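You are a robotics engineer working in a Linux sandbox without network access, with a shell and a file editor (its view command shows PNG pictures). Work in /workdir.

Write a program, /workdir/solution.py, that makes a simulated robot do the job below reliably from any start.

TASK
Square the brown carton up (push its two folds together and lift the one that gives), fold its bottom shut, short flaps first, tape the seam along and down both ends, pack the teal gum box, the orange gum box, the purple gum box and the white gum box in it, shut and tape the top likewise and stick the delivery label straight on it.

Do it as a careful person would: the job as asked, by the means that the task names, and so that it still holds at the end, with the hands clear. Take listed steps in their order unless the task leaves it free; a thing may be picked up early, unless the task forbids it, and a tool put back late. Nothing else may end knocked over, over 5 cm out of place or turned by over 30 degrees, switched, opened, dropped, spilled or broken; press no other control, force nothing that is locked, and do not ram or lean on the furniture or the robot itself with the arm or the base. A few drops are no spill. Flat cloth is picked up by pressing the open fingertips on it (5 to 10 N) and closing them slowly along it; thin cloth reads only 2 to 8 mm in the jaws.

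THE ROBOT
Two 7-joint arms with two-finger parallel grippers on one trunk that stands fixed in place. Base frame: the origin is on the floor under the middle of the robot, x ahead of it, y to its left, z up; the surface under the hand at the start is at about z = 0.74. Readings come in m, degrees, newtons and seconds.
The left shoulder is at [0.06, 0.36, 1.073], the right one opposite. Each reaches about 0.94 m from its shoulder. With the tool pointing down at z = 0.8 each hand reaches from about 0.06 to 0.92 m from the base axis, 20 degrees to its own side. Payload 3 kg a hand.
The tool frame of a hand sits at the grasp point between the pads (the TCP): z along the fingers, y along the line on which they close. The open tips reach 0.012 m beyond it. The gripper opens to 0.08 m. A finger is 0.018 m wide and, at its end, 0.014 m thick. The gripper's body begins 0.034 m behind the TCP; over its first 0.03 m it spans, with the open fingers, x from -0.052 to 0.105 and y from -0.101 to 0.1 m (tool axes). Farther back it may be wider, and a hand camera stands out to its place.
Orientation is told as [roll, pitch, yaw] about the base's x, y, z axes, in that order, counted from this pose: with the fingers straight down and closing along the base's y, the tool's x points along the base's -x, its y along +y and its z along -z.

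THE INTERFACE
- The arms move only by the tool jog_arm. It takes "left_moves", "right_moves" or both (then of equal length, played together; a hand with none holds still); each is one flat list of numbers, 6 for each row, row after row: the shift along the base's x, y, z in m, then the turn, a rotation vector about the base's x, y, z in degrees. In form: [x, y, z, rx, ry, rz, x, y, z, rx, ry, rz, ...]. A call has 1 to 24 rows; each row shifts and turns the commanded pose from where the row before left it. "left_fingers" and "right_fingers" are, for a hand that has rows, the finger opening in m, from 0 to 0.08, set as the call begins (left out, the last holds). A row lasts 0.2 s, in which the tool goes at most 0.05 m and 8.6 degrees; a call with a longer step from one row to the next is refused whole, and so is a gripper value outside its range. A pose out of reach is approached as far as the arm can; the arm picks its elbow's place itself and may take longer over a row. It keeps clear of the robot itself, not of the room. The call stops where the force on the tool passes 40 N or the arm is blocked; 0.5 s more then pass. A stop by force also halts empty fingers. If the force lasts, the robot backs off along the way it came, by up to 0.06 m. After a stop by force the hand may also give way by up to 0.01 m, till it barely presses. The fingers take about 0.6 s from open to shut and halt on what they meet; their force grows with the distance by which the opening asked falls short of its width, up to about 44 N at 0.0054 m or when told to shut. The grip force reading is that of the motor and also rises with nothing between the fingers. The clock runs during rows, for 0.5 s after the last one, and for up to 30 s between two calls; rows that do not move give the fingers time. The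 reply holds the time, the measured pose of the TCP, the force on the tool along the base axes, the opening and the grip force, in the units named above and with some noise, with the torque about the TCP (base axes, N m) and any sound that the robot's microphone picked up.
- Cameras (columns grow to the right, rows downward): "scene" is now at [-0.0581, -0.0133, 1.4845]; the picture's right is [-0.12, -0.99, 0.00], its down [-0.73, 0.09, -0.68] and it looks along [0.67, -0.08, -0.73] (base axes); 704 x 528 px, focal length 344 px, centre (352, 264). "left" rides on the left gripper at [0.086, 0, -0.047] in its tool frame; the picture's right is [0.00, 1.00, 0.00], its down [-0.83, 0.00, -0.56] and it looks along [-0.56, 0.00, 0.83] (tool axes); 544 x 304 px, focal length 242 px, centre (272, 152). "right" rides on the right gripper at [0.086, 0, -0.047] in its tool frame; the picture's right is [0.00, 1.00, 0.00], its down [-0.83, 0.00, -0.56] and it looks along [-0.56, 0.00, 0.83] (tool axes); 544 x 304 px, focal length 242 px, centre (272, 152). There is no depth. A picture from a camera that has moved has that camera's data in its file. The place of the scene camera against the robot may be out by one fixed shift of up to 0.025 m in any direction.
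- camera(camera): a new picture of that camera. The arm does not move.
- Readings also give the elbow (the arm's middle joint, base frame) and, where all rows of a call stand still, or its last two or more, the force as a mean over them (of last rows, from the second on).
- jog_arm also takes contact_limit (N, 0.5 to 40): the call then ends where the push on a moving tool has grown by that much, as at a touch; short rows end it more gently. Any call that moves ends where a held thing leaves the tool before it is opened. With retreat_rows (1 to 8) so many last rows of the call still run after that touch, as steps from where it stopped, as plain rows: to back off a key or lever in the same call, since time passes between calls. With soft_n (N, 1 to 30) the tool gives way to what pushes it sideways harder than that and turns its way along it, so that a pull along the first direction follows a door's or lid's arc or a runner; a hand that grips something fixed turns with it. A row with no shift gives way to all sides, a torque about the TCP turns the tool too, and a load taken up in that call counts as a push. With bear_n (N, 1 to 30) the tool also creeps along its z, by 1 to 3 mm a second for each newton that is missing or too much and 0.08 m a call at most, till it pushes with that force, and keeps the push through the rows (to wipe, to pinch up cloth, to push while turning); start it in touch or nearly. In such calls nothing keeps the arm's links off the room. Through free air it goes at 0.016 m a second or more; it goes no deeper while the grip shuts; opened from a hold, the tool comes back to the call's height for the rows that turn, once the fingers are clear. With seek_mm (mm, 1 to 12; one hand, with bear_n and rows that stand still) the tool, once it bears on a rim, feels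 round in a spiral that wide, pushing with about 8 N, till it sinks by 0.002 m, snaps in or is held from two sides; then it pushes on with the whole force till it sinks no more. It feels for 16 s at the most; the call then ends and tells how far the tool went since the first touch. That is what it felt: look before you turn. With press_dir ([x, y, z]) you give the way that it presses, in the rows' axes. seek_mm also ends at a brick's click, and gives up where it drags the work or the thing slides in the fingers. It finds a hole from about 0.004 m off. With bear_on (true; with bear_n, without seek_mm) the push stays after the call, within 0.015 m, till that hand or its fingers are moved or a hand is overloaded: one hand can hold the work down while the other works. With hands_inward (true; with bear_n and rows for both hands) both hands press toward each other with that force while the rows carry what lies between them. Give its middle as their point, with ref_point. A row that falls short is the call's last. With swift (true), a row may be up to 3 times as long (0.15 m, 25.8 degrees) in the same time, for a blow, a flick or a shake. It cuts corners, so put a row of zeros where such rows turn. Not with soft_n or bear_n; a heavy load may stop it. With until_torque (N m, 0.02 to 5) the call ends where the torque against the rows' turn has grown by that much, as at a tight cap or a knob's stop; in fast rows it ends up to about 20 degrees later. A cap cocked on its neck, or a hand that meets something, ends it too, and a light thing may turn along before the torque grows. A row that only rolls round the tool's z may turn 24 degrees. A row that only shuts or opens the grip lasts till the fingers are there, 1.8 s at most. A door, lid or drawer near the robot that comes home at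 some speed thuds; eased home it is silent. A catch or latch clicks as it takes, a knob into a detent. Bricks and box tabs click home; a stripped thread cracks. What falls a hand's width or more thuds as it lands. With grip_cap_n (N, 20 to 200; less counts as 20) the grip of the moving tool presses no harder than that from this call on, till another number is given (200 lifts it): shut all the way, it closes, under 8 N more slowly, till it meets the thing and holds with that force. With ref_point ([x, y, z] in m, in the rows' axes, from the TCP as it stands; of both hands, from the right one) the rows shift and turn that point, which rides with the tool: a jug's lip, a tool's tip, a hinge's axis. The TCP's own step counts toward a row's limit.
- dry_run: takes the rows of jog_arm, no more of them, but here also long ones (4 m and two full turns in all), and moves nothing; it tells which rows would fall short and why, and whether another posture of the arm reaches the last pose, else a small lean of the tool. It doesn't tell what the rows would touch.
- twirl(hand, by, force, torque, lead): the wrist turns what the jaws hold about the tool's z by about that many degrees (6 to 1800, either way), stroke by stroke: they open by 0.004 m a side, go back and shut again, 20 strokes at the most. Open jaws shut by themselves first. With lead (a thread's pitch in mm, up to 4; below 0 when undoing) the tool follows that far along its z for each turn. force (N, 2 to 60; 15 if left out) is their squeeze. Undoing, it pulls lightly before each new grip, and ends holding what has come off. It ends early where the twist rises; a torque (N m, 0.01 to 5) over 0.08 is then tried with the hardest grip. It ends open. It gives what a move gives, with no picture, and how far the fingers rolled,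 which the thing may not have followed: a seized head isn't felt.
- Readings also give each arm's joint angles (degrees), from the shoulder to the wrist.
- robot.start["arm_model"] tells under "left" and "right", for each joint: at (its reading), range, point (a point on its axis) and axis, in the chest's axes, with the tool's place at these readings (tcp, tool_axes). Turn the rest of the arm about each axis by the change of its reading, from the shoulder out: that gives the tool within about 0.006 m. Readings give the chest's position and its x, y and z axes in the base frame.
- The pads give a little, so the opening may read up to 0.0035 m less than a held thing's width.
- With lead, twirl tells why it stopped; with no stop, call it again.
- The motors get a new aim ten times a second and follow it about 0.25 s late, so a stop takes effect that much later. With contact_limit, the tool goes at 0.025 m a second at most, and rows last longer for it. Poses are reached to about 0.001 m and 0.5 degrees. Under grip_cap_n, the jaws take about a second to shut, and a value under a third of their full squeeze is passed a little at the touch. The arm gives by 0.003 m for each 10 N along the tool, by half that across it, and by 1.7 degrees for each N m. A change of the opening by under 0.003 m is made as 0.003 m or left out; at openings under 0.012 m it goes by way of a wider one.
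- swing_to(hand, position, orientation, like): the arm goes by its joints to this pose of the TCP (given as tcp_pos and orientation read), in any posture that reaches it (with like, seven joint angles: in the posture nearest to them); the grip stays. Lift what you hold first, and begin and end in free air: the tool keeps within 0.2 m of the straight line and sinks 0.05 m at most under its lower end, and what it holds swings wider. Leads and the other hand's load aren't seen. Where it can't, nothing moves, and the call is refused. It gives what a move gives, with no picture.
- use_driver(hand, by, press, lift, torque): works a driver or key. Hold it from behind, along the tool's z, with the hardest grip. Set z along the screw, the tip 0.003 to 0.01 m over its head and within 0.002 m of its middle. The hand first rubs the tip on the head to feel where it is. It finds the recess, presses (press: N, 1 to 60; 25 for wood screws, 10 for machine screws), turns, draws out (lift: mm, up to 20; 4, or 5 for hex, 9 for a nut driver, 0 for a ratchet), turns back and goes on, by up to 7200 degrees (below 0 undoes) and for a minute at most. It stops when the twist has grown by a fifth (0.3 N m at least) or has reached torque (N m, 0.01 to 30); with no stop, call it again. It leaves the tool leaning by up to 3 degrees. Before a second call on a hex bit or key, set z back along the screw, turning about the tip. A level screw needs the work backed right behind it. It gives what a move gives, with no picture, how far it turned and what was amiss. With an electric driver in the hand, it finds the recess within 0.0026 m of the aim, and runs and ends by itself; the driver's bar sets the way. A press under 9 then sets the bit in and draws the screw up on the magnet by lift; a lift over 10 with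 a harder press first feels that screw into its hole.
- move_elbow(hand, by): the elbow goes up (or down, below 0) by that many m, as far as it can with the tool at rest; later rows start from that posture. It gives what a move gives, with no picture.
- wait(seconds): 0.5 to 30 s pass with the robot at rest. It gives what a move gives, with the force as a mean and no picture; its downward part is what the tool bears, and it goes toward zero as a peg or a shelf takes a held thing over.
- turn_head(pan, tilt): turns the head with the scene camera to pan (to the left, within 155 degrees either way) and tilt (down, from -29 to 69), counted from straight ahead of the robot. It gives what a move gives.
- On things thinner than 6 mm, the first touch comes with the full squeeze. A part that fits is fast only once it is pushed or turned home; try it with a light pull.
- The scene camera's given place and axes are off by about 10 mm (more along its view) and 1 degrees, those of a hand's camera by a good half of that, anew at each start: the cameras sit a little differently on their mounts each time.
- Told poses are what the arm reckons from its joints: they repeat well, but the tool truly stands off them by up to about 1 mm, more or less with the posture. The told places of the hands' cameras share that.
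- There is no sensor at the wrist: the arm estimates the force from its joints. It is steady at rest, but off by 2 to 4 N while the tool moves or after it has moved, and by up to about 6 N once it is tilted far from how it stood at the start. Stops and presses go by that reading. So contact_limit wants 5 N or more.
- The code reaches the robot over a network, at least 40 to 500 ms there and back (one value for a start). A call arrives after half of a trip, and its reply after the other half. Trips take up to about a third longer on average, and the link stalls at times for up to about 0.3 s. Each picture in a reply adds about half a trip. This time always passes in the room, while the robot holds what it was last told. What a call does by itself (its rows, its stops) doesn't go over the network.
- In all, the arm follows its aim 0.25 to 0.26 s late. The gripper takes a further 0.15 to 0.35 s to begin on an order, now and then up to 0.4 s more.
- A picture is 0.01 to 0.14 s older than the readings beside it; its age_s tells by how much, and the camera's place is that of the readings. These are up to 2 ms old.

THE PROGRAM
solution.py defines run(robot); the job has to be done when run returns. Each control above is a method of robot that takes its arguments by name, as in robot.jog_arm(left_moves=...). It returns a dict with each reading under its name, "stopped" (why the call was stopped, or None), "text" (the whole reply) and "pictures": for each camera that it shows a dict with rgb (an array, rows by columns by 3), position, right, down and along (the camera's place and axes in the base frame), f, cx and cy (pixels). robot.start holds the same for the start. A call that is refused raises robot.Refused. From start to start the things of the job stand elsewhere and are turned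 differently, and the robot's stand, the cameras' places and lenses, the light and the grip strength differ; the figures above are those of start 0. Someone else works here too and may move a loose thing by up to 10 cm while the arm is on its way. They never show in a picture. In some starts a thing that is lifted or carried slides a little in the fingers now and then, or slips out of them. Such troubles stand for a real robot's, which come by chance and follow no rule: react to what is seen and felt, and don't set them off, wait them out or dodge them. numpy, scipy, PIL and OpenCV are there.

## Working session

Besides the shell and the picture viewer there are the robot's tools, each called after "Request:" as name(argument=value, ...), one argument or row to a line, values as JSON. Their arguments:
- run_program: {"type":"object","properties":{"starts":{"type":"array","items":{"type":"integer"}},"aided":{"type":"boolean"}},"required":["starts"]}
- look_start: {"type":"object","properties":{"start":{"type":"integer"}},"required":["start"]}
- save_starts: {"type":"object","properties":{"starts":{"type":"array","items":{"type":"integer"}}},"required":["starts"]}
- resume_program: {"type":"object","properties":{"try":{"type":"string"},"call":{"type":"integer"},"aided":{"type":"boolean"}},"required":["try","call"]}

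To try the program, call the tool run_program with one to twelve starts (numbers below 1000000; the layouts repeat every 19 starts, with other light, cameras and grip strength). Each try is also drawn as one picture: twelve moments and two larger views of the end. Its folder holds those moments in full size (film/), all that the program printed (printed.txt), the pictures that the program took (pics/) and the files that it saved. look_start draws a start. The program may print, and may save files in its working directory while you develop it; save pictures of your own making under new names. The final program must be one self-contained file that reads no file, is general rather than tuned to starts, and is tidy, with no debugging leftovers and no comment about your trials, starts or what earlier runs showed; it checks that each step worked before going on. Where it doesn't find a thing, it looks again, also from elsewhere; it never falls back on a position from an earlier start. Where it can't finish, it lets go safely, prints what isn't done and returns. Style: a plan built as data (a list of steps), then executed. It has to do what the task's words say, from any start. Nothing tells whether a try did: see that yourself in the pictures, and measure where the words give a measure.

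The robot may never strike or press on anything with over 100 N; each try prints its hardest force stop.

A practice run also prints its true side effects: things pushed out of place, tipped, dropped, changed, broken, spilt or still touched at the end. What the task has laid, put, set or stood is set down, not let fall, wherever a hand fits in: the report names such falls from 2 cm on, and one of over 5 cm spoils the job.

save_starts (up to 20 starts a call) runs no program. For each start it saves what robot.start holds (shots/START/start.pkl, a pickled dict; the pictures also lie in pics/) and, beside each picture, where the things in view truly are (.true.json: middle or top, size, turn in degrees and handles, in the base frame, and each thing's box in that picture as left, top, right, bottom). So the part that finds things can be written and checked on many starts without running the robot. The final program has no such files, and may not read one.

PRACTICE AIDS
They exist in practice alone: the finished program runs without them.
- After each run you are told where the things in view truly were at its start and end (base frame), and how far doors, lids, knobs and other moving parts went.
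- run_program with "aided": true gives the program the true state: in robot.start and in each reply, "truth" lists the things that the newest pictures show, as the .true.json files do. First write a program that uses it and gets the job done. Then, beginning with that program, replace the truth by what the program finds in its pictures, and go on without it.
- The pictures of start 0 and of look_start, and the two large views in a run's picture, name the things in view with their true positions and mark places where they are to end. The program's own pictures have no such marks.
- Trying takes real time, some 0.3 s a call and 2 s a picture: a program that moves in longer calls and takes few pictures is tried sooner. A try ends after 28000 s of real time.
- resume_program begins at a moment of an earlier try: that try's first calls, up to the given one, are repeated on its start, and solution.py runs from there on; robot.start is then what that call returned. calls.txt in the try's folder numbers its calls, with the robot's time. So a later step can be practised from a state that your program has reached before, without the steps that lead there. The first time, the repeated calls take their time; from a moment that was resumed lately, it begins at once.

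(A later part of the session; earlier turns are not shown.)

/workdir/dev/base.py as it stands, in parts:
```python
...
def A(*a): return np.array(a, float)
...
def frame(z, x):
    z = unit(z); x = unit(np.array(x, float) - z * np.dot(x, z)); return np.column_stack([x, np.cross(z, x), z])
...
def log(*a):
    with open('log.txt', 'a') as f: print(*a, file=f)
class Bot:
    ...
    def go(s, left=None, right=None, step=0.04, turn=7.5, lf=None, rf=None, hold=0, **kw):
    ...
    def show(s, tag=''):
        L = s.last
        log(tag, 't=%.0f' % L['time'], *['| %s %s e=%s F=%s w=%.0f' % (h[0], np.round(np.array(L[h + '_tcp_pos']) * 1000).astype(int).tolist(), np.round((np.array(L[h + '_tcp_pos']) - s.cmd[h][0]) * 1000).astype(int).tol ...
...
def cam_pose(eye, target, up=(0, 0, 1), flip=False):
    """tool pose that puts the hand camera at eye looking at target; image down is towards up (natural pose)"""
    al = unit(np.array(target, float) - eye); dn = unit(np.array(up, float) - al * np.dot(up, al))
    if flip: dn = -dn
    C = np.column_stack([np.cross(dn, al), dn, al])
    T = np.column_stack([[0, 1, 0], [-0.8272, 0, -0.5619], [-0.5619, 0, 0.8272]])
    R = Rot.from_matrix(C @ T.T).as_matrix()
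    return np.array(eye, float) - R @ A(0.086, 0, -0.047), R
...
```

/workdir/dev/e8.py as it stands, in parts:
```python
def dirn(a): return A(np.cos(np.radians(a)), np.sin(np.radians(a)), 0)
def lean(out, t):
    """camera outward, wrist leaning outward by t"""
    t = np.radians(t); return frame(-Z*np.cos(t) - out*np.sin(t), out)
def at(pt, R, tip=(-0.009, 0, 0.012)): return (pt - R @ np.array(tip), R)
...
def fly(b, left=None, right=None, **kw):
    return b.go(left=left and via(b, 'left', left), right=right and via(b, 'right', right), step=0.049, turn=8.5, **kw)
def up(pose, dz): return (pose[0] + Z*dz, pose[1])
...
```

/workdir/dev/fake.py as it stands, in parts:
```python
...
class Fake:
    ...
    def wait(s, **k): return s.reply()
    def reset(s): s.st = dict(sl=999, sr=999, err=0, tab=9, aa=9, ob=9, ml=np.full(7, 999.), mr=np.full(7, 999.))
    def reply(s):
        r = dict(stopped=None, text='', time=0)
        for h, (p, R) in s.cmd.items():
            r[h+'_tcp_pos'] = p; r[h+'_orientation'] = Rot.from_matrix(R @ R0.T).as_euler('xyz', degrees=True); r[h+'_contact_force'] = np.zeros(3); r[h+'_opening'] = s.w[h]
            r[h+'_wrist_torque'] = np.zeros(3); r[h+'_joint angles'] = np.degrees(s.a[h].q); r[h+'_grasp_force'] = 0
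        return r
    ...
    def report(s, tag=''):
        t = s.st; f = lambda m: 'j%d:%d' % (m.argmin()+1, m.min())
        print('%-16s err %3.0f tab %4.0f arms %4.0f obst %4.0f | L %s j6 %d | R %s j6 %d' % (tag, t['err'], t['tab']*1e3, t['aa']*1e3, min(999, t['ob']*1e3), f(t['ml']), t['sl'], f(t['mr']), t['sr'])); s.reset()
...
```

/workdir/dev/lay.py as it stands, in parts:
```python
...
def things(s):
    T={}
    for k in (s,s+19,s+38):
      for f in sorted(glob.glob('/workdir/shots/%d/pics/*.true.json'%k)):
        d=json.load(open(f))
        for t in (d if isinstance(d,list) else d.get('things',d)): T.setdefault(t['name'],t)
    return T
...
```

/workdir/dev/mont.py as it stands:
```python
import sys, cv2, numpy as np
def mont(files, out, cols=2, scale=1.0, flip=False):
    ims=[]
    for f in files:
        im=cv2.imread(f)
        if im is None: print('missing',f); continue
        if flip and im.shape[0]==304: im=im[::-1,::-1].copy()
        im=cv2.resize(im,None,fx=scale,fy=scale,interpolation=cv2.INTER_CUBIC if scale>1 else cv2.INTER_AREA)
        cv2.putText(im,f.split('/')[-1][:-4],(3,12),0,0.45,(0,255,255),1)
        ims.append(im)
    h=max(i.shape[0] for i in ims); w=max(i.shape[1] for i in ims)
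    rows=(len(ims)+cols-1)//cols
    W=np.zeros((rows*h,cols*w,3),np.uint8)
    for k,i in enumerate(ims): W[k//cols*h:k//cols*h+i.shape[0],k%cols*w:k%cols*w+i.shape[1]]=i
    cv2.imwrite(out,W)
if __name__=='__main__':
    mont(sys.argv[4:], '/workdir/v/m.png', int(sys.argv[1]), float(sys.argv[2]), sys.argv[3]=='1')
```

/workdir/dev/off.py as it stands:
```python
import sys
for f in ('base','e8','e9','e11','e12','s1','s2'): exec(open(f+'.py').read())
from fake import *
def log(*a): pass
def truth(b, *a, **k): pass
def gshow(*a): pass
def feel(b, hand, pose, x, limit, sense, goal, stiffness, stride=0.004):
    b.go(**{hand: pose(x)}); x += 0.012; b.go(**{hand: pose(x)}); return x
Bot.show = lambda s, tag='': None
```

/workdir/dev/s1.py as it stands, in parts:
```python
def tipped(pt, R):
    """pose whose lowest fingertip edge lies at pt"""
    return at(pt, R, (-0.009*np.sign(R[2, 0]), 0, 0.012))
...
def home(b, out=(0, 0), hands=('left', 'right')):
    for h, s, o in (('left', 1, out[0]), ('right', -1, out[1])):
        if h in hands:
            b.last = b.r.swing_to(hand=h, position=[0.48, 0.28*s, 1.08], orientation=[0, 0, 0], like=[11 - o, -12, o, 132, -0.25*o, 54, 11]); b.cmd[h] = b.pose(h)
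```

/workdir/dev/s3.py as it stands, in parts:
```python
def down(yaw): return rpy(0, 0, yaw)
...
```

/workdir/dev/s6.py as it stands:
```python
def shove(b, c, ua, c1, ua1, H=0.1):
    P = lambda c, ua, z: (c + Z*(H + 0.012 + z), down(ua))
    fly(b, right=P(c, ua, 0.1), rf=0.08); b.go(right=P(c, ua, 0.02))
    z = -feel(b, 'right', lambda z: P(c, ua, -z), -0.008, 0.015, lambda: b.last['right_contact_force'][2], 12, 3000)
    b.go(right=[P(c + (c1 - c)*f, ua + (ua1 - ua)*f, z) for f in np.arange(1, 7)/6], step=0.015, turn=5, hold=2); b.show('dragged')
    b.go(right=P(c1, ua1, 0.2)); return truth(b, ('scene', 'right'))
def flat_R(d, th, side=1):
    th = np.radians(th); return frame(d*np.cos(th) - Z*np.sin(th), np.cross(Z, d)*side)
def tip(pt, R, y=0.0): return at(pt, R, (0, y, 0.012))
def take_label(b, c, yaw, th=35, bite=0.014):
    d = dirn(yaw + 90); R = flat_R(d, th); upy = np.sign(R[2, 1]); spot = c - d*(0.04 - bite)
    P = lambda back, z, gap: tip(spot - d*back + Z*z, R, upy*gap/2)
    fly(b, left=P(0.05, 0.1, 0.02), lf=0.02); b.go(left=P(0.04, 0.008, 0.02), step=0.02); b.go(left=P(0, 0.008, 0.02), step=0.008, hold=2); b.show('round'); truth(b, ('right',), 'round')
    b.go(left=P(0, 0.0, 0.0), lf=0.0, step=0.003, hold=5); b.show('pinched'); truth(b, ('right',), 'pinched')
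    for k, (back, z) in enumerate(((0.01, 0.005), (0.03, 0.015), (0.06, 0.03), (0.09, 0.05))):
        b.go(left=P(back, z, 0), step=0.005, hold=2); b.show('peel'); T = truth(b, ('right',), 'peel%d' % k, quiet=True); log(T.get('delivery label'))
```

```bash
cd /workdir/dev; cat kin.py; cat > t7.py <<'E'
exec(open('off.py').read()); exec(open('s3.py').read()); exec(open('s6.py').read())
from lay import things
def truth(*a, **k): return {}
for out in (30, 55):
  for s in (1,2,7,8,9,17):
    t = things(s)['delivery label']; r = Fake(); b = Bot(r); home(b, (out, 0)); r.reset()
    take_label(b, A(*t['centre']), t['yaw']); r.report('take %d %d' % (out, s))
    if s in (9, ):
      for ua in (-20,):
        u = dirn(ua); L = A(0.5,-0.14,0.74); r.reset()
        fly(b, left=tip(L - u*0.03 + Z*0.2, flat_R(u, 35))); b.go(left=tip(L - u*0.03 + Z*0.115, flat_R(u, 45))); r.report('lay')
        fly(b, right=tipped(L + u*0.03 + Z*0.2, lean(u, 20))); b.go(right=tipped(L + u*0.03 + Z*0.1, lean(u, 20))); r.report('press')
E
python3 t7.py
```

```text
import numpy as np, pickle
from scipy.spatial.transform import Rotation as Rot
M = pickle.load(open('/workdir/shots/12/start.pkl','rb'))['arm_model']; CH = np.array([0,0,1.073])
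def rodr(a, t):
    K = np.array([[0,-a[2],a[1]],[a[2],0,-a[0]],[-a[1],a[0],0]]); return np.eye(3) + np.sin(t)*K + (1-np.cos(t))*K@K
class Arm:
    def __init__(s, h):
        m = M[h]; s.at = np.radians(m['at']); s.ax = np.array(m['axis']); s.ax /= np.linalg.norm(s.ax,axis=1)[:,None]
        s.pt = np.array(m['point']) + CH; s.tcp = np.array(m['tcp']) + CH; s.R = Rot.from_matrix(np.array(m['tool_axes']).T).as_matrix()
        s.lo, s.hi = np.radians(np.array(m['range'])).T; s.q = s.at.copy()
    def fk(s, q):
        R = np.eye(3); t = np.zeros(3); A = []; P = []
        for i in range(7):
            A.append(R @ s.ax[i]); P.append(R @ s.pt[i] + t)
            Q = rodr(s.ax[i], q[i]-s.at[i]); t = t + R @ (s.pt[i] - Q @ s.pt[i]); R = R @ Q
        return R @ s.tcp + t, R @ s.R, np.array(A), np.array(P)
    def solve(s, p, R, it=12, like=None):
        q = s.q
        for k in range(it):
            x, Q, A, P = s.fk(q); e = np.r_[p - x, 0.3*Rot.from_matrix(R @ Q.T).as_rotvec()]
            J = np.vstack([np.cross(A, x - P).T, 0.3*A.T]); Ji = J.T @ np.linalg.inv(J @ J.T + 1e-4*np.eye(6))
            u = (q - (s.lo+s.hi)/2)/((s.hi-s.lo)/2); g = -0.3*np.sign(u)*np.maximum(0, np.abs(u) - 0.97)*10 if like is None else 0.5*(like - q)
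            dq = Ji @ e + (np.eye(7) - Ji @ J) @ g*(k < it-3); dq *= min(1, 0.15/np.abs(dq).max())
            q = np.clip(q + dq, s.lo, s.hi)
        s.q = q; x, Q, A, P = s.fk(q); s.P = P
        return np.linalg.norm(p - x)*1000, np.degrees(np.linalg.norm(Rot.from_matrix(R @ Q.T).as_rotvec()))
    def track(s, poses):
        worst = [0, 0]; marg = np.full(7, 999.0); q4 = 999
        for p, R in poses:
            e = s.solve(p, R); worst = np.maximum(worst, e)
            marg = np.minimum(marg, np.degrees(np.minimum(s.q - s.lo, s.hi - s.q))); q4 = min(q4, np.degrees(s.q[3]))
        return 'err %.0fmm %.0fdeg margin %s q4min %.0f end %s' % (*worst, np.round(marg).astype(int).tolist(), q4, np.round(np.degrees(s.q)).astype(int).tolist())
take 30 1        err   0 tab   19 arms  276 obst  999 | L j4:34 j6 17 | R j4:34 j6 61
take 30 2        err   0 tab   19 arms  113 obst  999 | L j4:31 j6 20 | R j4:34 j6 61
take 30 7        err   0 tab   19 arms  145 obst  999 | L j2:30 j6 22 | R j4:34 j6 61
take 30 8        err   0 tab   19 arms  258 obst  999 | L j4:22 j6 9 | R j4:34 j6 61
take 30 9        err   0 tab   19 arms  185 obst  999 | L j4:35 j6 35 | R j4:34 j6 61
lay              err   0 tab   77 arms   56 obst  999 | L j4:49 j6 34 | R j4:34 j6 61
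press            err   0 tab   77 arms    5 obst  999 | L j5:53 j6 34 | R j4:34 j6 52
take 30 17       err   0 tab   19 arms  302 obst  999 | L j5:7 j6 -4 | R j4:34 j6 61
take 55 1        err   0 tab   19 arms  276 obst  999 | L j4:34 j6 22 | R j4:34 j6 61
take 55 2        err   0 tab   19 arms  113 obst  999 | L j4:31 j6 19 | R j4:34 j6 61
take 55 7        err   0 tab   19 arms  145 obst  999 | L j2:28 j6 26 | R j4:34 j6 61
take 55 8        err   0 tab   19 arms  258 obst  999 | L j6:4 j6 -28 | R j4:34 j6 61
take 55 9        err   0 tab   19 arms  185 obst  999 | L j2:33 j6 36 | R j4:34 j6 61
lay              err   0 tab   77 arms   56 obst  999 | L j5:48 j6 41 | R j4:34 j6 61
press            err   0 tab   77 arms    5 obst  999 | L j5:50 j6 41 | R j4:34 j6 52
take 55 17       err   0 tab   19 arms  302 obst  999 | L j5:10 j6 1 | R j4:34 j6 61
```

```bash
cd /workdir/dev; cat > t7.py <<'E'
exec(open('off.py').read()); exec(open('s3.py').read()); exec(open('s6.py').read())
from lay import things
def truth(*a, **k): return {}
def path(b, h, c, yaw, side, th=35):
    d = dirn(yaw + 90); R = flat_R(d, th, side); spot = c - d*0.026
    P = lambda back, z: tip(spot - d*back + Z*z, R)
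    fly(b, **{h: P(0.05, 0.1)}); b.go(**{h: [P(0.04, 0.008), P(0, 0), P(0.09, 0.05), P(0.09, 0.12)]})
for out in (0, 30):
  for s in (1,2,3,7,8,9,11,13,17,18):
    t = things(s)['delivery label']; r = Fake(); b = Bot(r); home(b, (0, out)); fly(b, left=(A(0.45,0.5,1.1), down(0))); r.reset()
    path(b, 'right', A(*t['centre']), t['yaw'], -1); r.report('take %d %d' % (out, s))
    if s in (9, 18):
      for ua in (5,):
        u = dirn(ua); L = A(0.53,-0.12,0.74); r.reset()
        fly(b, right=tip(L - u*0.03 + Z*0.2, flat_R(u, 35, -1))); b.go(right=tip(L - u*0.03 + Z*0.115, flat_R(u, 45, -1))); r.report('lay')
        fly(b, left=tipped(L + u*0.04 + Z*0.2, lean(u, 20))); b.go(left=tipped(L + u*0.04 + Z*0.1, lean(u, 20))); r.report('press')
E
python3 t7.py
```

```text
take 0 1         err 598 tab   19 arms  229 obst  999 | L j4:34 j6 65 | R j2:0 j6 18
take 0 2         err   0 tab   19 arms  365 obst  999 | L j4:34 j6 65 | R j4:30 j6 12
take 0 3         err   0 tab   19 arms  207 obst  999 | L j4:34 j6 65 | R j2:31 j6 17
take 0 7         err   0 tab   19 arms  362 obst  999 | L j4:34 j6 65 | R j2:31 j6 10
take 0 8         err   0 tab   19 arms  228 obst  999 | L j4:34 j6 65 | R j4:30 j6 17
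take 0 9         err 196 tab   19 arms  352 obst  999 | L j4:34 j6 65 | R j2:0 j6 -2
lay              err 268 tab   77 arms  356 obst  999 | L j4:34 j6 65 | R j2:0 j6 65
press            err 139 tab   77 arms  -56 obst  999 | L j4:33 j6 64 | R j2:0 j6 168
take 0 11        err   0 tab   19 arms  241 obst  999 | L j4:34 j6 65 | R j2:24 j6 25
take 0 13        err   0 tab   19 arms  272 obst  999 | L j4:34 j6 65 | R j4:33 j6 5
take 0 17        err   0 tab   19 arms  165 obst  999 | L j4:34 j6 65 | R j2:30 j6 32
take 0 18        err   0 tab   19 arms  368 obst  999 | L j4:34 j6 65 | R j4:30 j6 10
lay              err   0 tab   77 arms  388 obst  999 | L j4:34 j6 65 | R j4:26 j6 22
press            err   0 tab   77 arms    5 obst  999 | L j4:33 j6 64 | R j5:32 j6 22
take 30 1        err 200 tab   19 arms  229 obst  999 | L j4:34 j6 65 | R j2:0 j6 25
take 30 2        err   0 tab   19 arms  365 obst  999 | L j4:34 j6 65 | R j4:30 j6 15
take 30 3        err   0 tab   19 arms  207 obst  999 | L j4:34 j6 65 | R j2:29 j6 22
take 30 7        err   0 tab   19 arms  362 obst  999 | L j4:34 j6 65 | R j2:31 j6 20
take 30 8        err   0 tab   19 arms  228 obst  999 | L j4:34 j6 65 | R j4:30 j6 18
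take 30 9        err 217 tab   19 arms  328 obst  999 | L j4:34 j6 65 | R j2:0 j6 2
lay              err 339 tab   77 arms  221 obst  999 | L j4:34 j6 65 | R j2:0 j6 65
press            err 133 tab   77 arms  -58 obst  999 | L j4:33 j6 64 | R j2:0 j6 160
take 30 11       err   0 tab   19 arms  241 obst  999 | L j4:34 j6 65 | R j2:22 j6 29
take 30 13       err   0 tab   19 arms  272 obst  999 | L j4:34 j6 65 | R j4:33 j6 13
take 30 17       err   0 tab   19 arms  165 obst  999 | L j4:34 j6 65 | R j2:28 j6 34
take 30 18       err   0 tab   19 arms  368 obst  999 | L j4:34 j6 65 | R j4:30 j6 13
lay              err   0 tab   77 arms  388 obst  999 | L j4:34 j6 65 | R j4:26 j6 25
press            err   0 tab   77 arms    5 obst  999 | L j4:33 j6 64 | R j4:31 j6 26
```

```bash
cd /workdir/dev; cat > r27.py <<'E'
def run(robot):
    b = Bot(robot); c = A(0.529, 0, 0.74)
    shove(b, c, 5, A(0.5, -0.14, 0.74), -20); home(b, (30, 0))
    fly(b, right=cam_pose(A(0.72, -0.10, 0.87), A(0.76, 0.067, 0.815), up=Z))
    take_label(b, A(0.799, 0.067, 0.815), -87)
E
python3 - <<'E'
exec(open('base.py').read())
for fl in (0,1):
    p,R=cam_pose(A(0.74, -0.12, 0.90), A(0.76, 0.067, 0.815), up=Z, flip=fl); print(p,R[:,2],R[:,0])
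E
sed -i 's/fly(b, right=cam_pose(A(0.72, -0.10, 0.87), A(0.76, 0.067, 0.815), up=Z))/fly(b, right=(A(0.70, -0.10, 0.90), frame(A(0.15, 0.85, -0.5), A(0, 0, 1))))/' r27.py
cat base.py e8.py e9.py e11.py e12.py s1.py s2.py s3.py s4.py s5.py s6.py r27.py > ../solution.py; cat > t8.py <<'E'
exec(open('off.py').read()); exec(open('s3.py').read()); exec(open('s6.py').read()); exec(open('r27.py').read())
def truth(*a, **k): return {}
r=Fake(); b=Bot(r); home(b); r.start=r.reply(); run(r); r.report()
E
python3 t8.py
```

```text
[ 0.7504 -0.0227  0.9048] [ 0.0556  0.5194 -0.8527] [-0.0907 -0.8479 -0.5224]
[ 0.7465 -0.0593  0.8233] [0.1048 0.9796 0.1713] [-0.0182 -0.1704  0.9852]
                 err   0 tab   19 arms   98 obst  999 | L j4:32 j6 18 | R j4:34 j6 27
```

Request:
resume_program(
  try="037_start12",
  call=383,
  aided=true,
)

```text
start 12: the program ran to its end; ended at 749 s after 29 calls; force stops 0; side effects: carton label is still touched; picture: runs/038_start12/film.png
truly, at the start (base frame, m): brown carton middle [0.502, -0.188, 0.742], turned -103.0 degrees; teal gum box middle [0.551, 0.181, 0.758], turned -148.0 degrees; brown carton inside top [0.462, -0.178, 0.806], turned -103.0 degrees; orange gum box middle [0.712, -0.143, 0.758], turned 179.0 degrees; purple gum box middle [0.425, 0.114, 0.758], turned -144.0 degrees; white gum box middle [0.624, 0.057, 0.758], turned -74.0 degrees; delivery label middle [0.799, 0.067, 0.815], turned -87.0 degrees; brown carton front top flap middle [0.58, -0.206, 0.742], turned to 0.0 degrees (shut 90.0, open 0.0); brown carton left top flap middle [0.584, -0.174, 0.748], turned to 0.0 degrees (shut 90.0, open 0.0); brown carton back top flap middle [0.552, -0.328, 0.75], turned to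 0.0 degrees (shut 90.0, open 0.0); brown carton left wall middle [0.51, -0.156, 0.748], turned to 2.0 degrees (shut 90.0, open 0.0); brown carton back wall middle [0.474, -0.309, 0.75], turned to 178.0 degrees (shut 90.0, open 0.0); brown carton left bottom flap middle [0.436, -0.139, 0.748], turned to 0.0 degrees (shut 90.0, open 0.0); brown carton front bottom flap middle [0.425, -0.17, 0.742], turned to 0.0 degrees (shut 90.0, open 0.0); brown carton back bottom flap middle [0.396, -0.291, 0.75], turned to 0.0 degrees (shut 90.0, open 0.0); white lead middle [0.591, 0.28, 0.743]
truly, at the end (base frame, m): brown carton middle [0.503, -0.04, 0.79], turned 6.0 degrees; delivery label middle [0.707, 0.063, 0.845], turned -87.0 degrees; brown carton right top flap middle [0.578, -0.098, 0.834], turned to 89.9 degrees (shut 90.0, open 0.0); brown carton right wall middle [0.609, -0.093, 0.79], turned to 86.9 degrees (shut 90.0, open 0.0); brown carton back top flap middle [0.52, -0.136, 0.838], turned to 90.1 degrees (shut 90.0, open 0.0); label feeder middle [0.842, 0.069, 0.777], turned -88.0 degrees; brown carton front top flap middle [0.506, -0.072, 0.838], turned to 90.3 degrees (shut 90.0, open 0.0); white plug middle [0.709, 0.232, 0.746], turned -90.0 degrees; red tape gun middle [0.543, -0.208, 0.767], turned 1.0 degrees; brown carton back wall middle [0.523, -0.167, 0.79], turned to 93.1 degrees (shut 90.0, open 0.0); brown carton left top flap middle [0.448, -0.109, 0.834], turned to 89.9 degrees (shut 90.0, open 0.0); white lead middle [0.591, 0.28, 0.743]; carton leaflet middle [0.925, -0.25, 0.873], turned -90.0 degrees; white plug middle [0.709, 0.328, 0.746], turned -90.0 degrees; brown carton left wall middle [0.417, -0.115, 0.79], turned to 86.9 degrees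 (shut 90.0, open 0.0); green plug middle [0.709, 0.392, 0.746], turned -90.0 degrees
truly, parts that move: brown carton front top flap turns from 90 (shut) to 0 (open) degrees: 0 at the start, 0 to 90.3 on the way, 90.3 at the end; brown carton left top flap turns from 90 (shut) to 0 (open) degrees: 0 at the start, 0 to 90 on the way, 89.9 at the end; brown carton back top flap turns from 90 (shut) to 0 (open) degrees: 0 at the start, 0 to 90.4 on the way, 90.1 at the end; brown carton left wall turns from 90 (shut) to 0 (open) degrees: 2 at the start, 2 to 86.9 on the way, 86.9 at the end; brown carton back wall turns from 90 (shut) to 0 (open) degrees: 178 at the start, 93.1 to 178 on the way, 93.1 at the end; brown carton left bottom flap turns from 90 (shut) to 0 (open) degrees: 0 at the start, 0 to 0 on the way, 0 at the end; brown carton front bottom flap turns from 90 (shut) to 0 (open) degrees: 0 at the start, 0 to 0 on the way, 0 at the end; brown carton back bottom flap turns from 90 (shut) to 0 (open) degrees: 0 at the start, 0 to 0 on the way, 0 at the end
```

```bash
cd /workdir; dev/L | cut -c1-260; d=runs/038_start12; python3 dev/mont.py 2 1.5 0 $d/round_right.png $d/pinched_right.png $d/peel0_right.png $d/peel1_right.png $d/peel2_right.png $d/peel3_right.png
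```

```text
038_start12 15:14:18
dragged t=720 | l [480,280,1080] e=[0,0,0] F=[0,0,0] w=59 | r [502,-137,851] e=[2,3,6] F=[-1,7,10] w=80
   T  C[0.503,-0.04,0.79] yaw 6.0 btf=90.1 ftf=90.3 ltf=89.9 rtf=89.9
round t=737 | l [758,64,821] e=[1,-1,-1] F=[-1,0,0] w=20 | r [700,-100,900] e=[1,0,0] F=[-1,-1,0] w=80
   T round C[0.503,-0.04,0.79] yaw 6.0 btf=90.1 cl[0.925,-0.25,0.873] yaw -90.0 tilt 0 ftf=90.3 ltf=89.9 rtf=89.9
pinched t=740 | l [765,64,830] e=[2,-1,8] F=[-5,1,16] w=0 | r [700,-100,900] e=[0,0,0] F=[0,-1,0] w=80
   T pinched C[0.503,-0.04,0.79] yaw 6.0 btf=90.1 cl[0.925,-0.25,0.873] yaw -90.0 tilt 0 ftf=90.3 ltf=89.9 rtf=89.9
peel t=741 | l [754,65,826] e=[1,0,-1] F=[0,0,1] w=0 | r [700,-100,900] e=[1,0,0] F=[0,-1,0] w=80
{'name': 'delivery label','centre': [0.787,0.067,0.828],'size': [0.05,0.08,0.0],'yaw': -87.0,'tilt': 42,'foot_top_z': [0.81,0.846]}
peel t=744 | l [735,64,836] e=[1,0,-1] F=[0,0,1] w=0 | r [701,-100,900] e=[1,0,0] F=[0,-1,0] w=80
{'name': 'delivery label','centre': [0.773,0.066,0.825],'size': [0.05,0.08,0.0],'yaw': -87.0,'tilt': 10,'foot_top_z': [0.815,0.836]}
peel t=746 | l [704,62,850] e=[1,0,-1] F=[0,-1,0] w=0 | r [701,-100,900] e=[1,0,0] F=[0,-1,0] w=80
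{'name': 'delivery label','centre': [0.736,0.064,0.825],'size': [0.05,0.08,0.0],'yaw': -87.0,'tilt': 40,'foot_top_z': [0.8,0.85]}
peel t=749 | l [675,61,871] e=[2,0,-1] F=[-1,-1,0] w=0 | r [701,-100,900] e=[1,0,0] F=[0,-1,0] w=80
{'name': 'delivery label','centre': [0.707,0.063,0.845],'size': [0.05,0.08,0.0],'yaw': -87.0,'tilt': 39,'foot_top_z': [0.821,0.87]}
```

View /workdir/v/m.png

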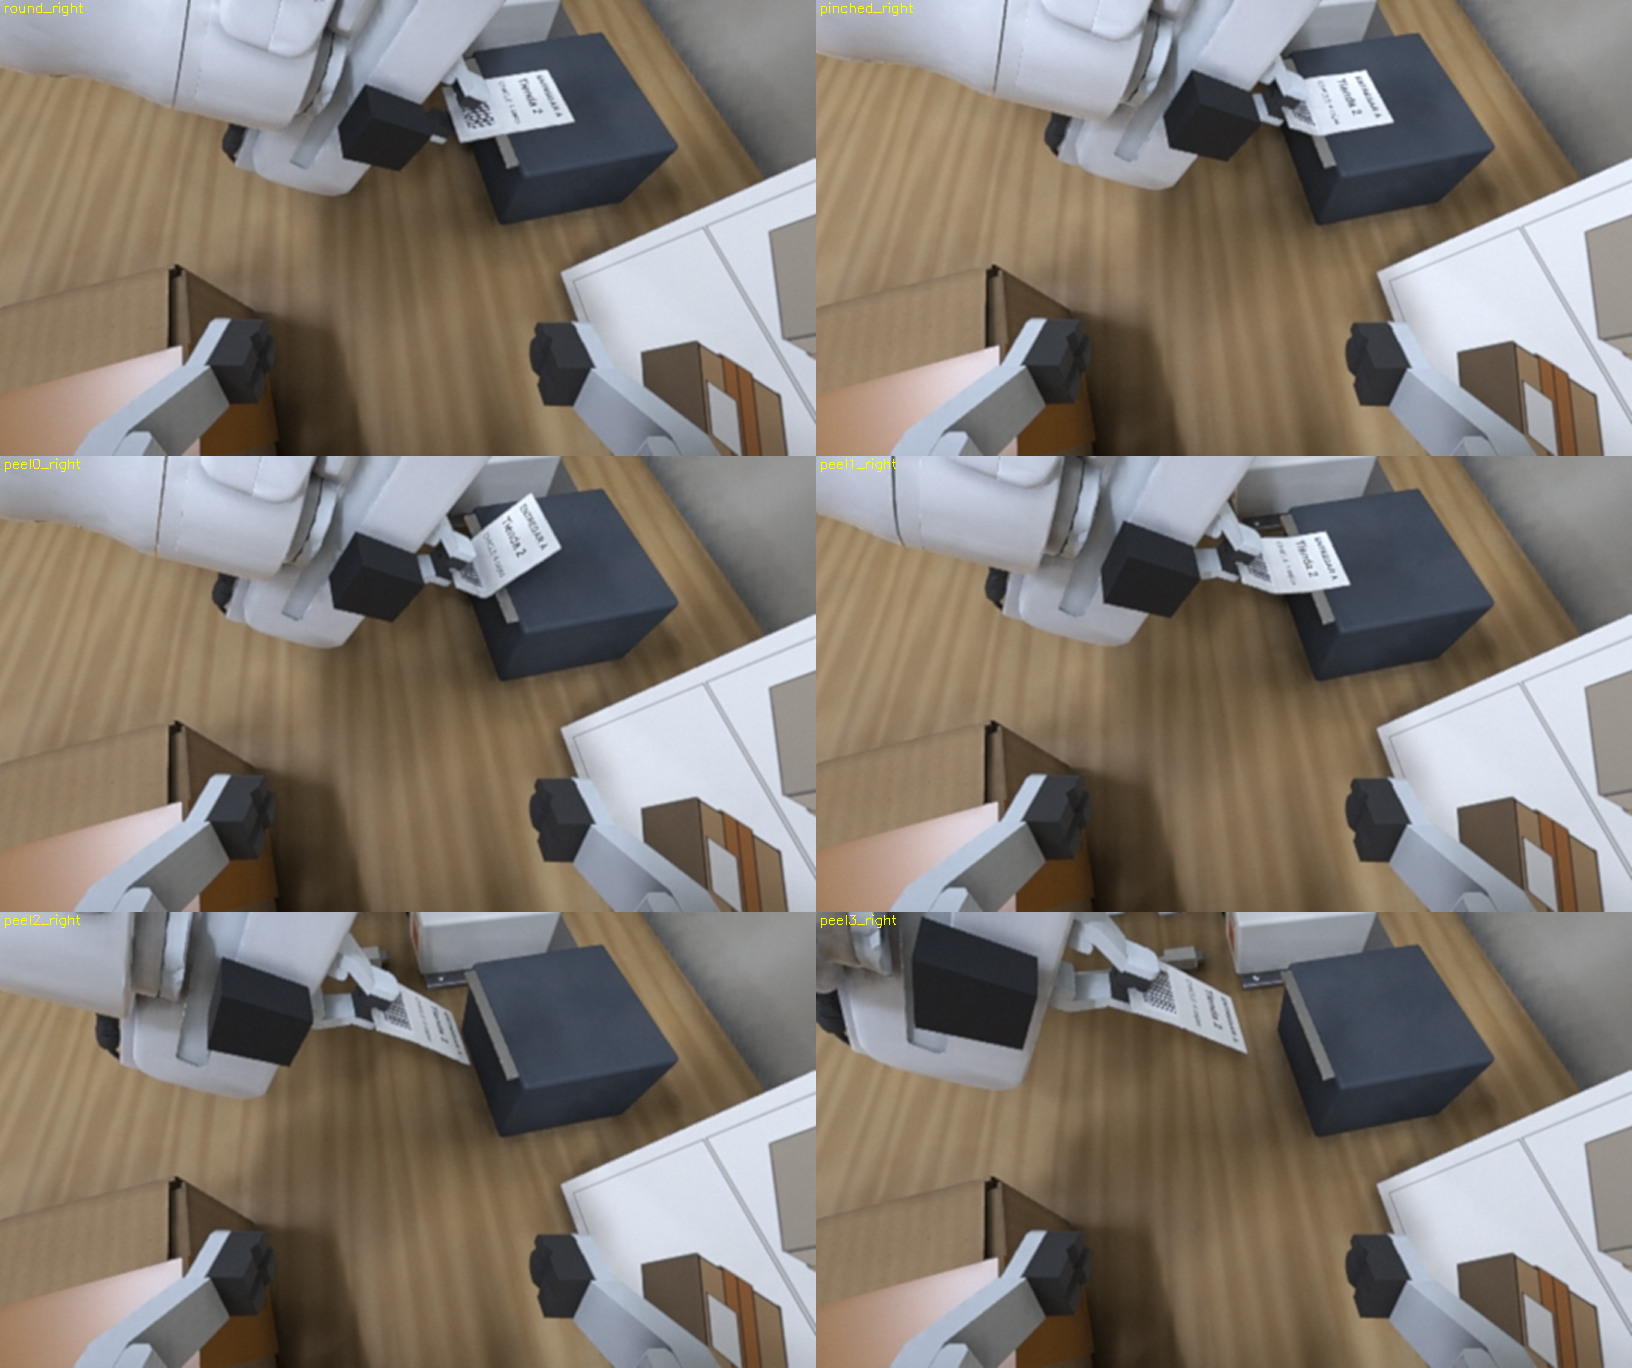

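```bash
cd /workdir
cd dev; python3 - <<'E'
from lay import things
for s in range(19):
    T=things(s); t=T.get('carton leaflet'); g=T.get('red tape gun')
    print(s, t and (t['centre'],t['size'],t['yaw']), g and (g['centre'][:2],g['yaw']), T['brown carton']['centre'][:2], T['brown carton']['yaw'])
E
python3 lay.py; tail -1 ../runs/038_start12/calls.txt; ls ../shots
```

```text
0 None None [0.54, -0.164] -136.0
1 None ([0.652, -0.373], -22.0) [0.737, -0.069] -105.0
2 None None [0.573, -0.233] -72.0
3 None None [0.653, -0.061] -76.0
4 None ([0.695, -0.445], 9.0) [0.622, -0.096] -106.0
5 None None [0.613, 0.023] -119.0
6 None ([0.658, -0.509], -8.0) [0.704, -0.144] -103.0
7 None ([0.663, -0.548], -6.0) [0.758, -0.235] -96.0
8 None None [0.56, -0.08] -108.0
412 749.0 s camera
0
1
10
11
12
13
14
15
16
17
18
2
3
4
5
6
7
8
9Traceback (most recent call last):
  File "<stdin>", line 4, in <module>
KeyError: 'brown carton'
```

View /workdir/v/m.png

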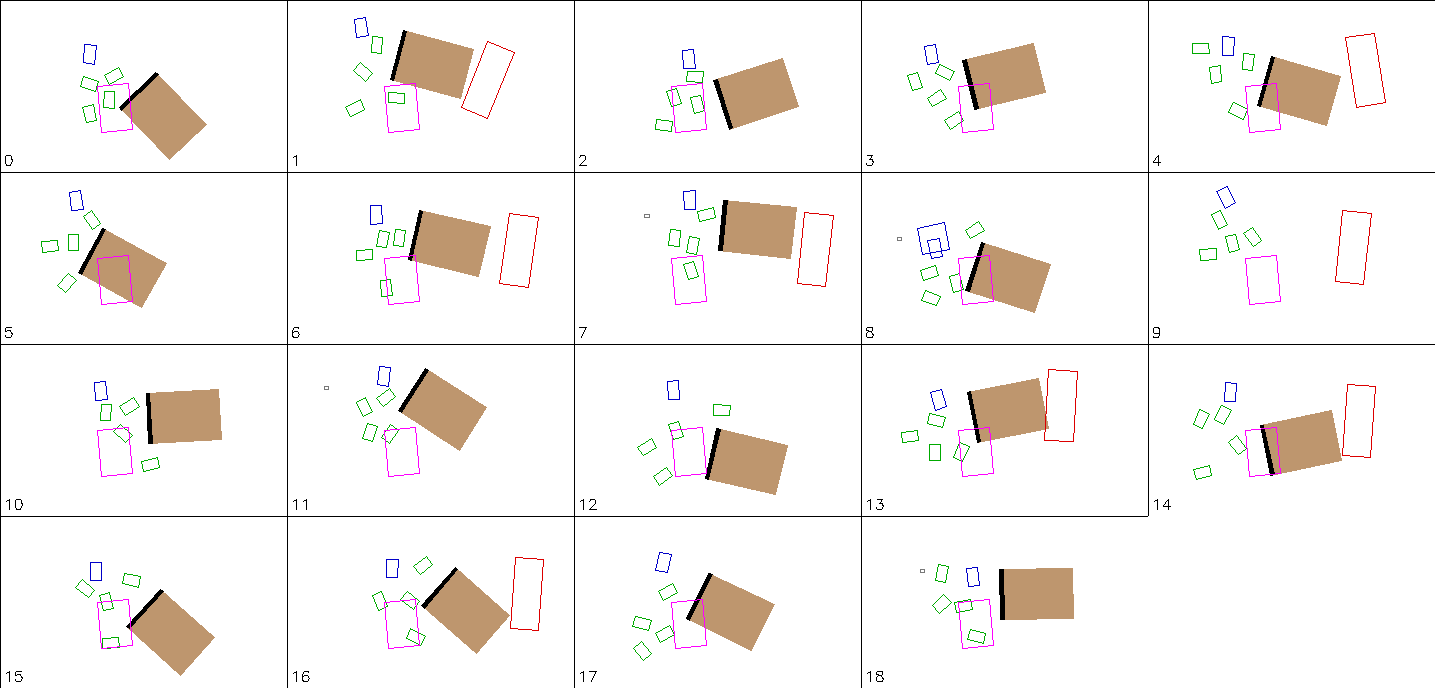

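```bash
cd /workdir/dev; cat >> s6.py <<'E'
def lab(b, tag):
    b.show(tag); t = truth(b, ('right',), tag, quiet=True).get('delivery label'); log(t and (t['centre'], t['yaw'], t.get('tilt'), t.get('foot_top_z')))
def lay_label(b, c, u, side=1, H=0.1):
    w = np.cross(Z, u); far = c + u*0.04 + w*0.033*side + Z*H
    def P(phi, th, dz=0.0, back=0.0):
        a = np.radians(phi); R = flat_R(u, th)
        return at(far + 0.054*(-u*np.cos(a) + Z*np.sin(a)) + Z*dz, R, (0, 0, 0.028 + back))
    fly(b, left=P(45, 39, 0.06)); b.go(left=P(45, 39, 0.01), step=0.02, hold=2); lab(b, 'hover')
    b.go(left=[P(45, 39), P(35, 42), P(25, 46)], step=0.005, hold=2); lab(b, 'touch')
    b.go(left=[P(15, 51), P(7, 55), P(0, 58, 0.0005)], step=0.005, hold=2); lab(b, 'laid')
    b.r.wait(seconds=2)
    b.go(left=P(0, 58, 0.001), lf=0.013, hold=4); lab(b, 'opened')
    b.go(left=P(0, 58, 0.001, 0.02), step=0.005, hold=2); lab(b, 'out')
    b.go(left=P(0, 58, 0.04, 0.05), step=0.01, hold=2); lab(b, 'off')
E
cat > r28.py <<'E'
def run(robot):
    b = Bot(robot); c = A(0.513, -0.1035, 0.74); u = dirn(6)
    b.go(left=up(b.cmd['left'], 0.08), right=(A(0.62, -0.22, 0.95), None)); fly(b, right=(A(0.54, -0.21, 0.875), frame(A(-0.1, 0.85, -0.5), A(0, 0, 1))))
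    lay_label(b, c, u)
E
cat base.py e8.py e9.py e11.py e12.py s1.py s2.py s3.py s4.py s5.py s6.py r28.py > ../solution.py
```

```text
(no output)
```

Request:
resume_program(
  try="038_start12",
  call=412,
  aided=true,
)

```text
start 12: the program ran to its end; ended at 770 s after 16 calls; force stops 0; side effects: none; picture: runs/039_start12/film.png
truly, at the start (base frame, m): brown carton middle [0.502, -0.188, 0.742], turned -103.0 degrees; teal gum box middle [0.551, 0.181, 0.758], turned -148.0 degrees; brown carton inside top [0.462, -0.178, 0.806], turned -103.0 degrees; orange gum box middle [0.712, -0.143, 0.758], turned 179.0 degrees; purple gum box middle [0.425, 0.114, 0.758], turned -144.0 degrees; white gum box middle [0.624, 0.057, 0.758], turned -74.0 degrees; delivery label middle [0.799, 0.067, 0.815], turned -87.0 degrees; brown carton front top flap middle [0.58, -0.206, 0.742], turned to 0.0 degrees (shut 90.0, open 0.0); brown carton left top flap middle [0.584, -0.174, 0.748], turned to 0.0 degrees (shut 90.0, open 0.0); brown carton back top flap middle [0.552, -0.328, 0.75], turned to 0.0 degrees (shut 90.0, open 0.0); brown carton left wall middle [0.51, -0.156, 0.748], turned to 2.0 degrees (shut 90.0, open 0.0); brown carton back wall middle [0.474, -0.309, 0.75], turned to 178.0 degrees (shut 90.0, open 0.0); brown carton left bottom flap middle [0.436, -0.139, 0.748], turned to 0.0 degrees (shut 90.0, open 0.0); brown carton front bottom flap middle [0.425, -0.17, 0.742], turned to 0.0 degrees (shut 90.0, open 0.0); brown carton back bottom flap middle [0.396, -0.291, 0.75], turned to 0.0 degrees (shut 90.0, open 0.0); white lead middle [0.591, 0.28, 0.743]
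truly, at the end (base frame, m): brown carton middle [0.501, -0.04, 0.79], turned 7.0 degrees; delivery label middle [0.507, -0.071, 0.84], turned -83.0 degrees; brown carton back top flap middle [0.519, -0.135, 0.838], turned to 90.0 degrees (shut 90.0, open 0.0); brown carton back wall middle [0.523, -0.167, 0.79], turned to 93.1 degrees (shut 90.0, open 0.0); red tape gun middle [0.543, -0.207, 0.768], turned 1.0 degrees; brown carton left top flap middle [0.447, -0.11, 0.834], turned to 89.9 degrees (shut 90.0, open 0.0); brown carton front top flap middle [0.505, -0.072, 0.838], turned to 90.3 degrees (shut 90.0, open 0.0); brown carton right top flap middle [0.576, -0.097, 0.834], turned to 89.9 degrees (shut 90.0, open 0.0); brown carton right wall middle [0.608, -0.092, 0.79], turned to 86.9 degrees (shut 90.0, open 0.0); brown carton left wall middle [0.416, -0.116, 0.79], turned to 86.9 degrees (shut 90.0, open 0.0); carton leaflet middle [0.925, -0.25, 0.873], turned -90.0 degrees; label feeder middle [0.842, 0.069, 0.777], turned -88.0 degrees; white lead middle [0.591, 0.28, 0.743]; white plug middle [0.709, 0.232, 0.746], turned -90.0 degrees
truly, parts that move: brown carton front top flap turns from 90 (shut) to 0 (open) degrees: 0 at the start, 0 to 90.3 on the way, 90.3 at the end; brown carton left top flap turns from 90 (shut) to 0 (open) degrees: 0 at the start, 0 to 89.9 on the way, 89.9 at the end; brown carton back top flap turns from 90 (shut) to 0 (open) degrees: 0 at the start, 0 to 90.1 on the way, 90 at the end; brown carton left wall turns from 90 (shut) to 0 (open) degrees: 2 at the start, 2 to 86.9 on the way, 86.9 at the end; brown carton back wall turns from 90 (shut) to 0 (open) degrees: 178 at the start, 93.1 to 178 on the way, 93.1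 at the end; brown carton left bottom flap turns from 90 (shut) to 0 (open) degrees: 0 at the start, 0 to 0 on the way, 0 at the end; brown carton front bottom flap turns from 90 (shut) to 0 (open) degrees: 0 at the start, 0 to 0 on the way, 0 at the end; brown carton back bottom flap turns from 90 (shut) to 0 (open) degrees: 0 at the start, 0 to 0 on the way, 0 at the end
```

```bash
cd /workdir; dev/L | cut -c1-260; d=$(ls -d runs/* | tail -1); python3 dev/mont.py 2 1.4 0 $d/hover_right.png $d/touch_right.png $d/laid_right.png $d/opened_right.png $d/out_right.png $d/off_right.png
```

```text
039_start12 15:17:50
hover t=756 | l [489,-74,906] e=[0,-1,0] F=[0,-1,0] w=0 | r [540,-209,875] e=[0,1,0] F=[1,-1,1] w=80
([0.52,-0.07,0.878],-84.0,43,[0.851,0.906])
touch t=758 | l [481,-74,883] e=[0,-1,0] F=[0,0,1] w=0 | r [540,-209,875] e=[0,1,0] F=[1,-1,1] w=80
([0.515,-0.07,0.861],-84.0,31,[0.84,0.883])
laid t=761 | l [480,-74,864] e=[-1,-1,0] F=[0,0,1] w=0 | r [540,-209,875] e=[0,1,0] F=[1,-1,1] w=80
([0.514,-0.07,0.851],-84.0,1,[0.84,0.863])
opened t=766 | l [480,-74,865] e=[-1,-1,0] F=[-1,0,0] w=13 | r [540,-209,875] e=[0,1,0] F=[1,-1,1] w=80
([0.512,-0.071,0.85],-84.0,6,[0.84,0.861])
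out t=768 | l [470,-76,881] e=[-1,-1,0] F=[1,-1,0] w=13 | r [540,-209,875] e=[0,1,0] F=[1,-1,1] w=80
([0.507,-0.071,0.84],-83.0,0,[0.84,0.84])
off t=770 | l [453,-77,946] e=[-1,0,0] F=[0,0,0] w=13 | r [540,-209,875] e=[0,1,0] F=[1,-1,1] w=80
([0.507,-0.071,0.84],-83.0,0,[0.84,0.84])
```

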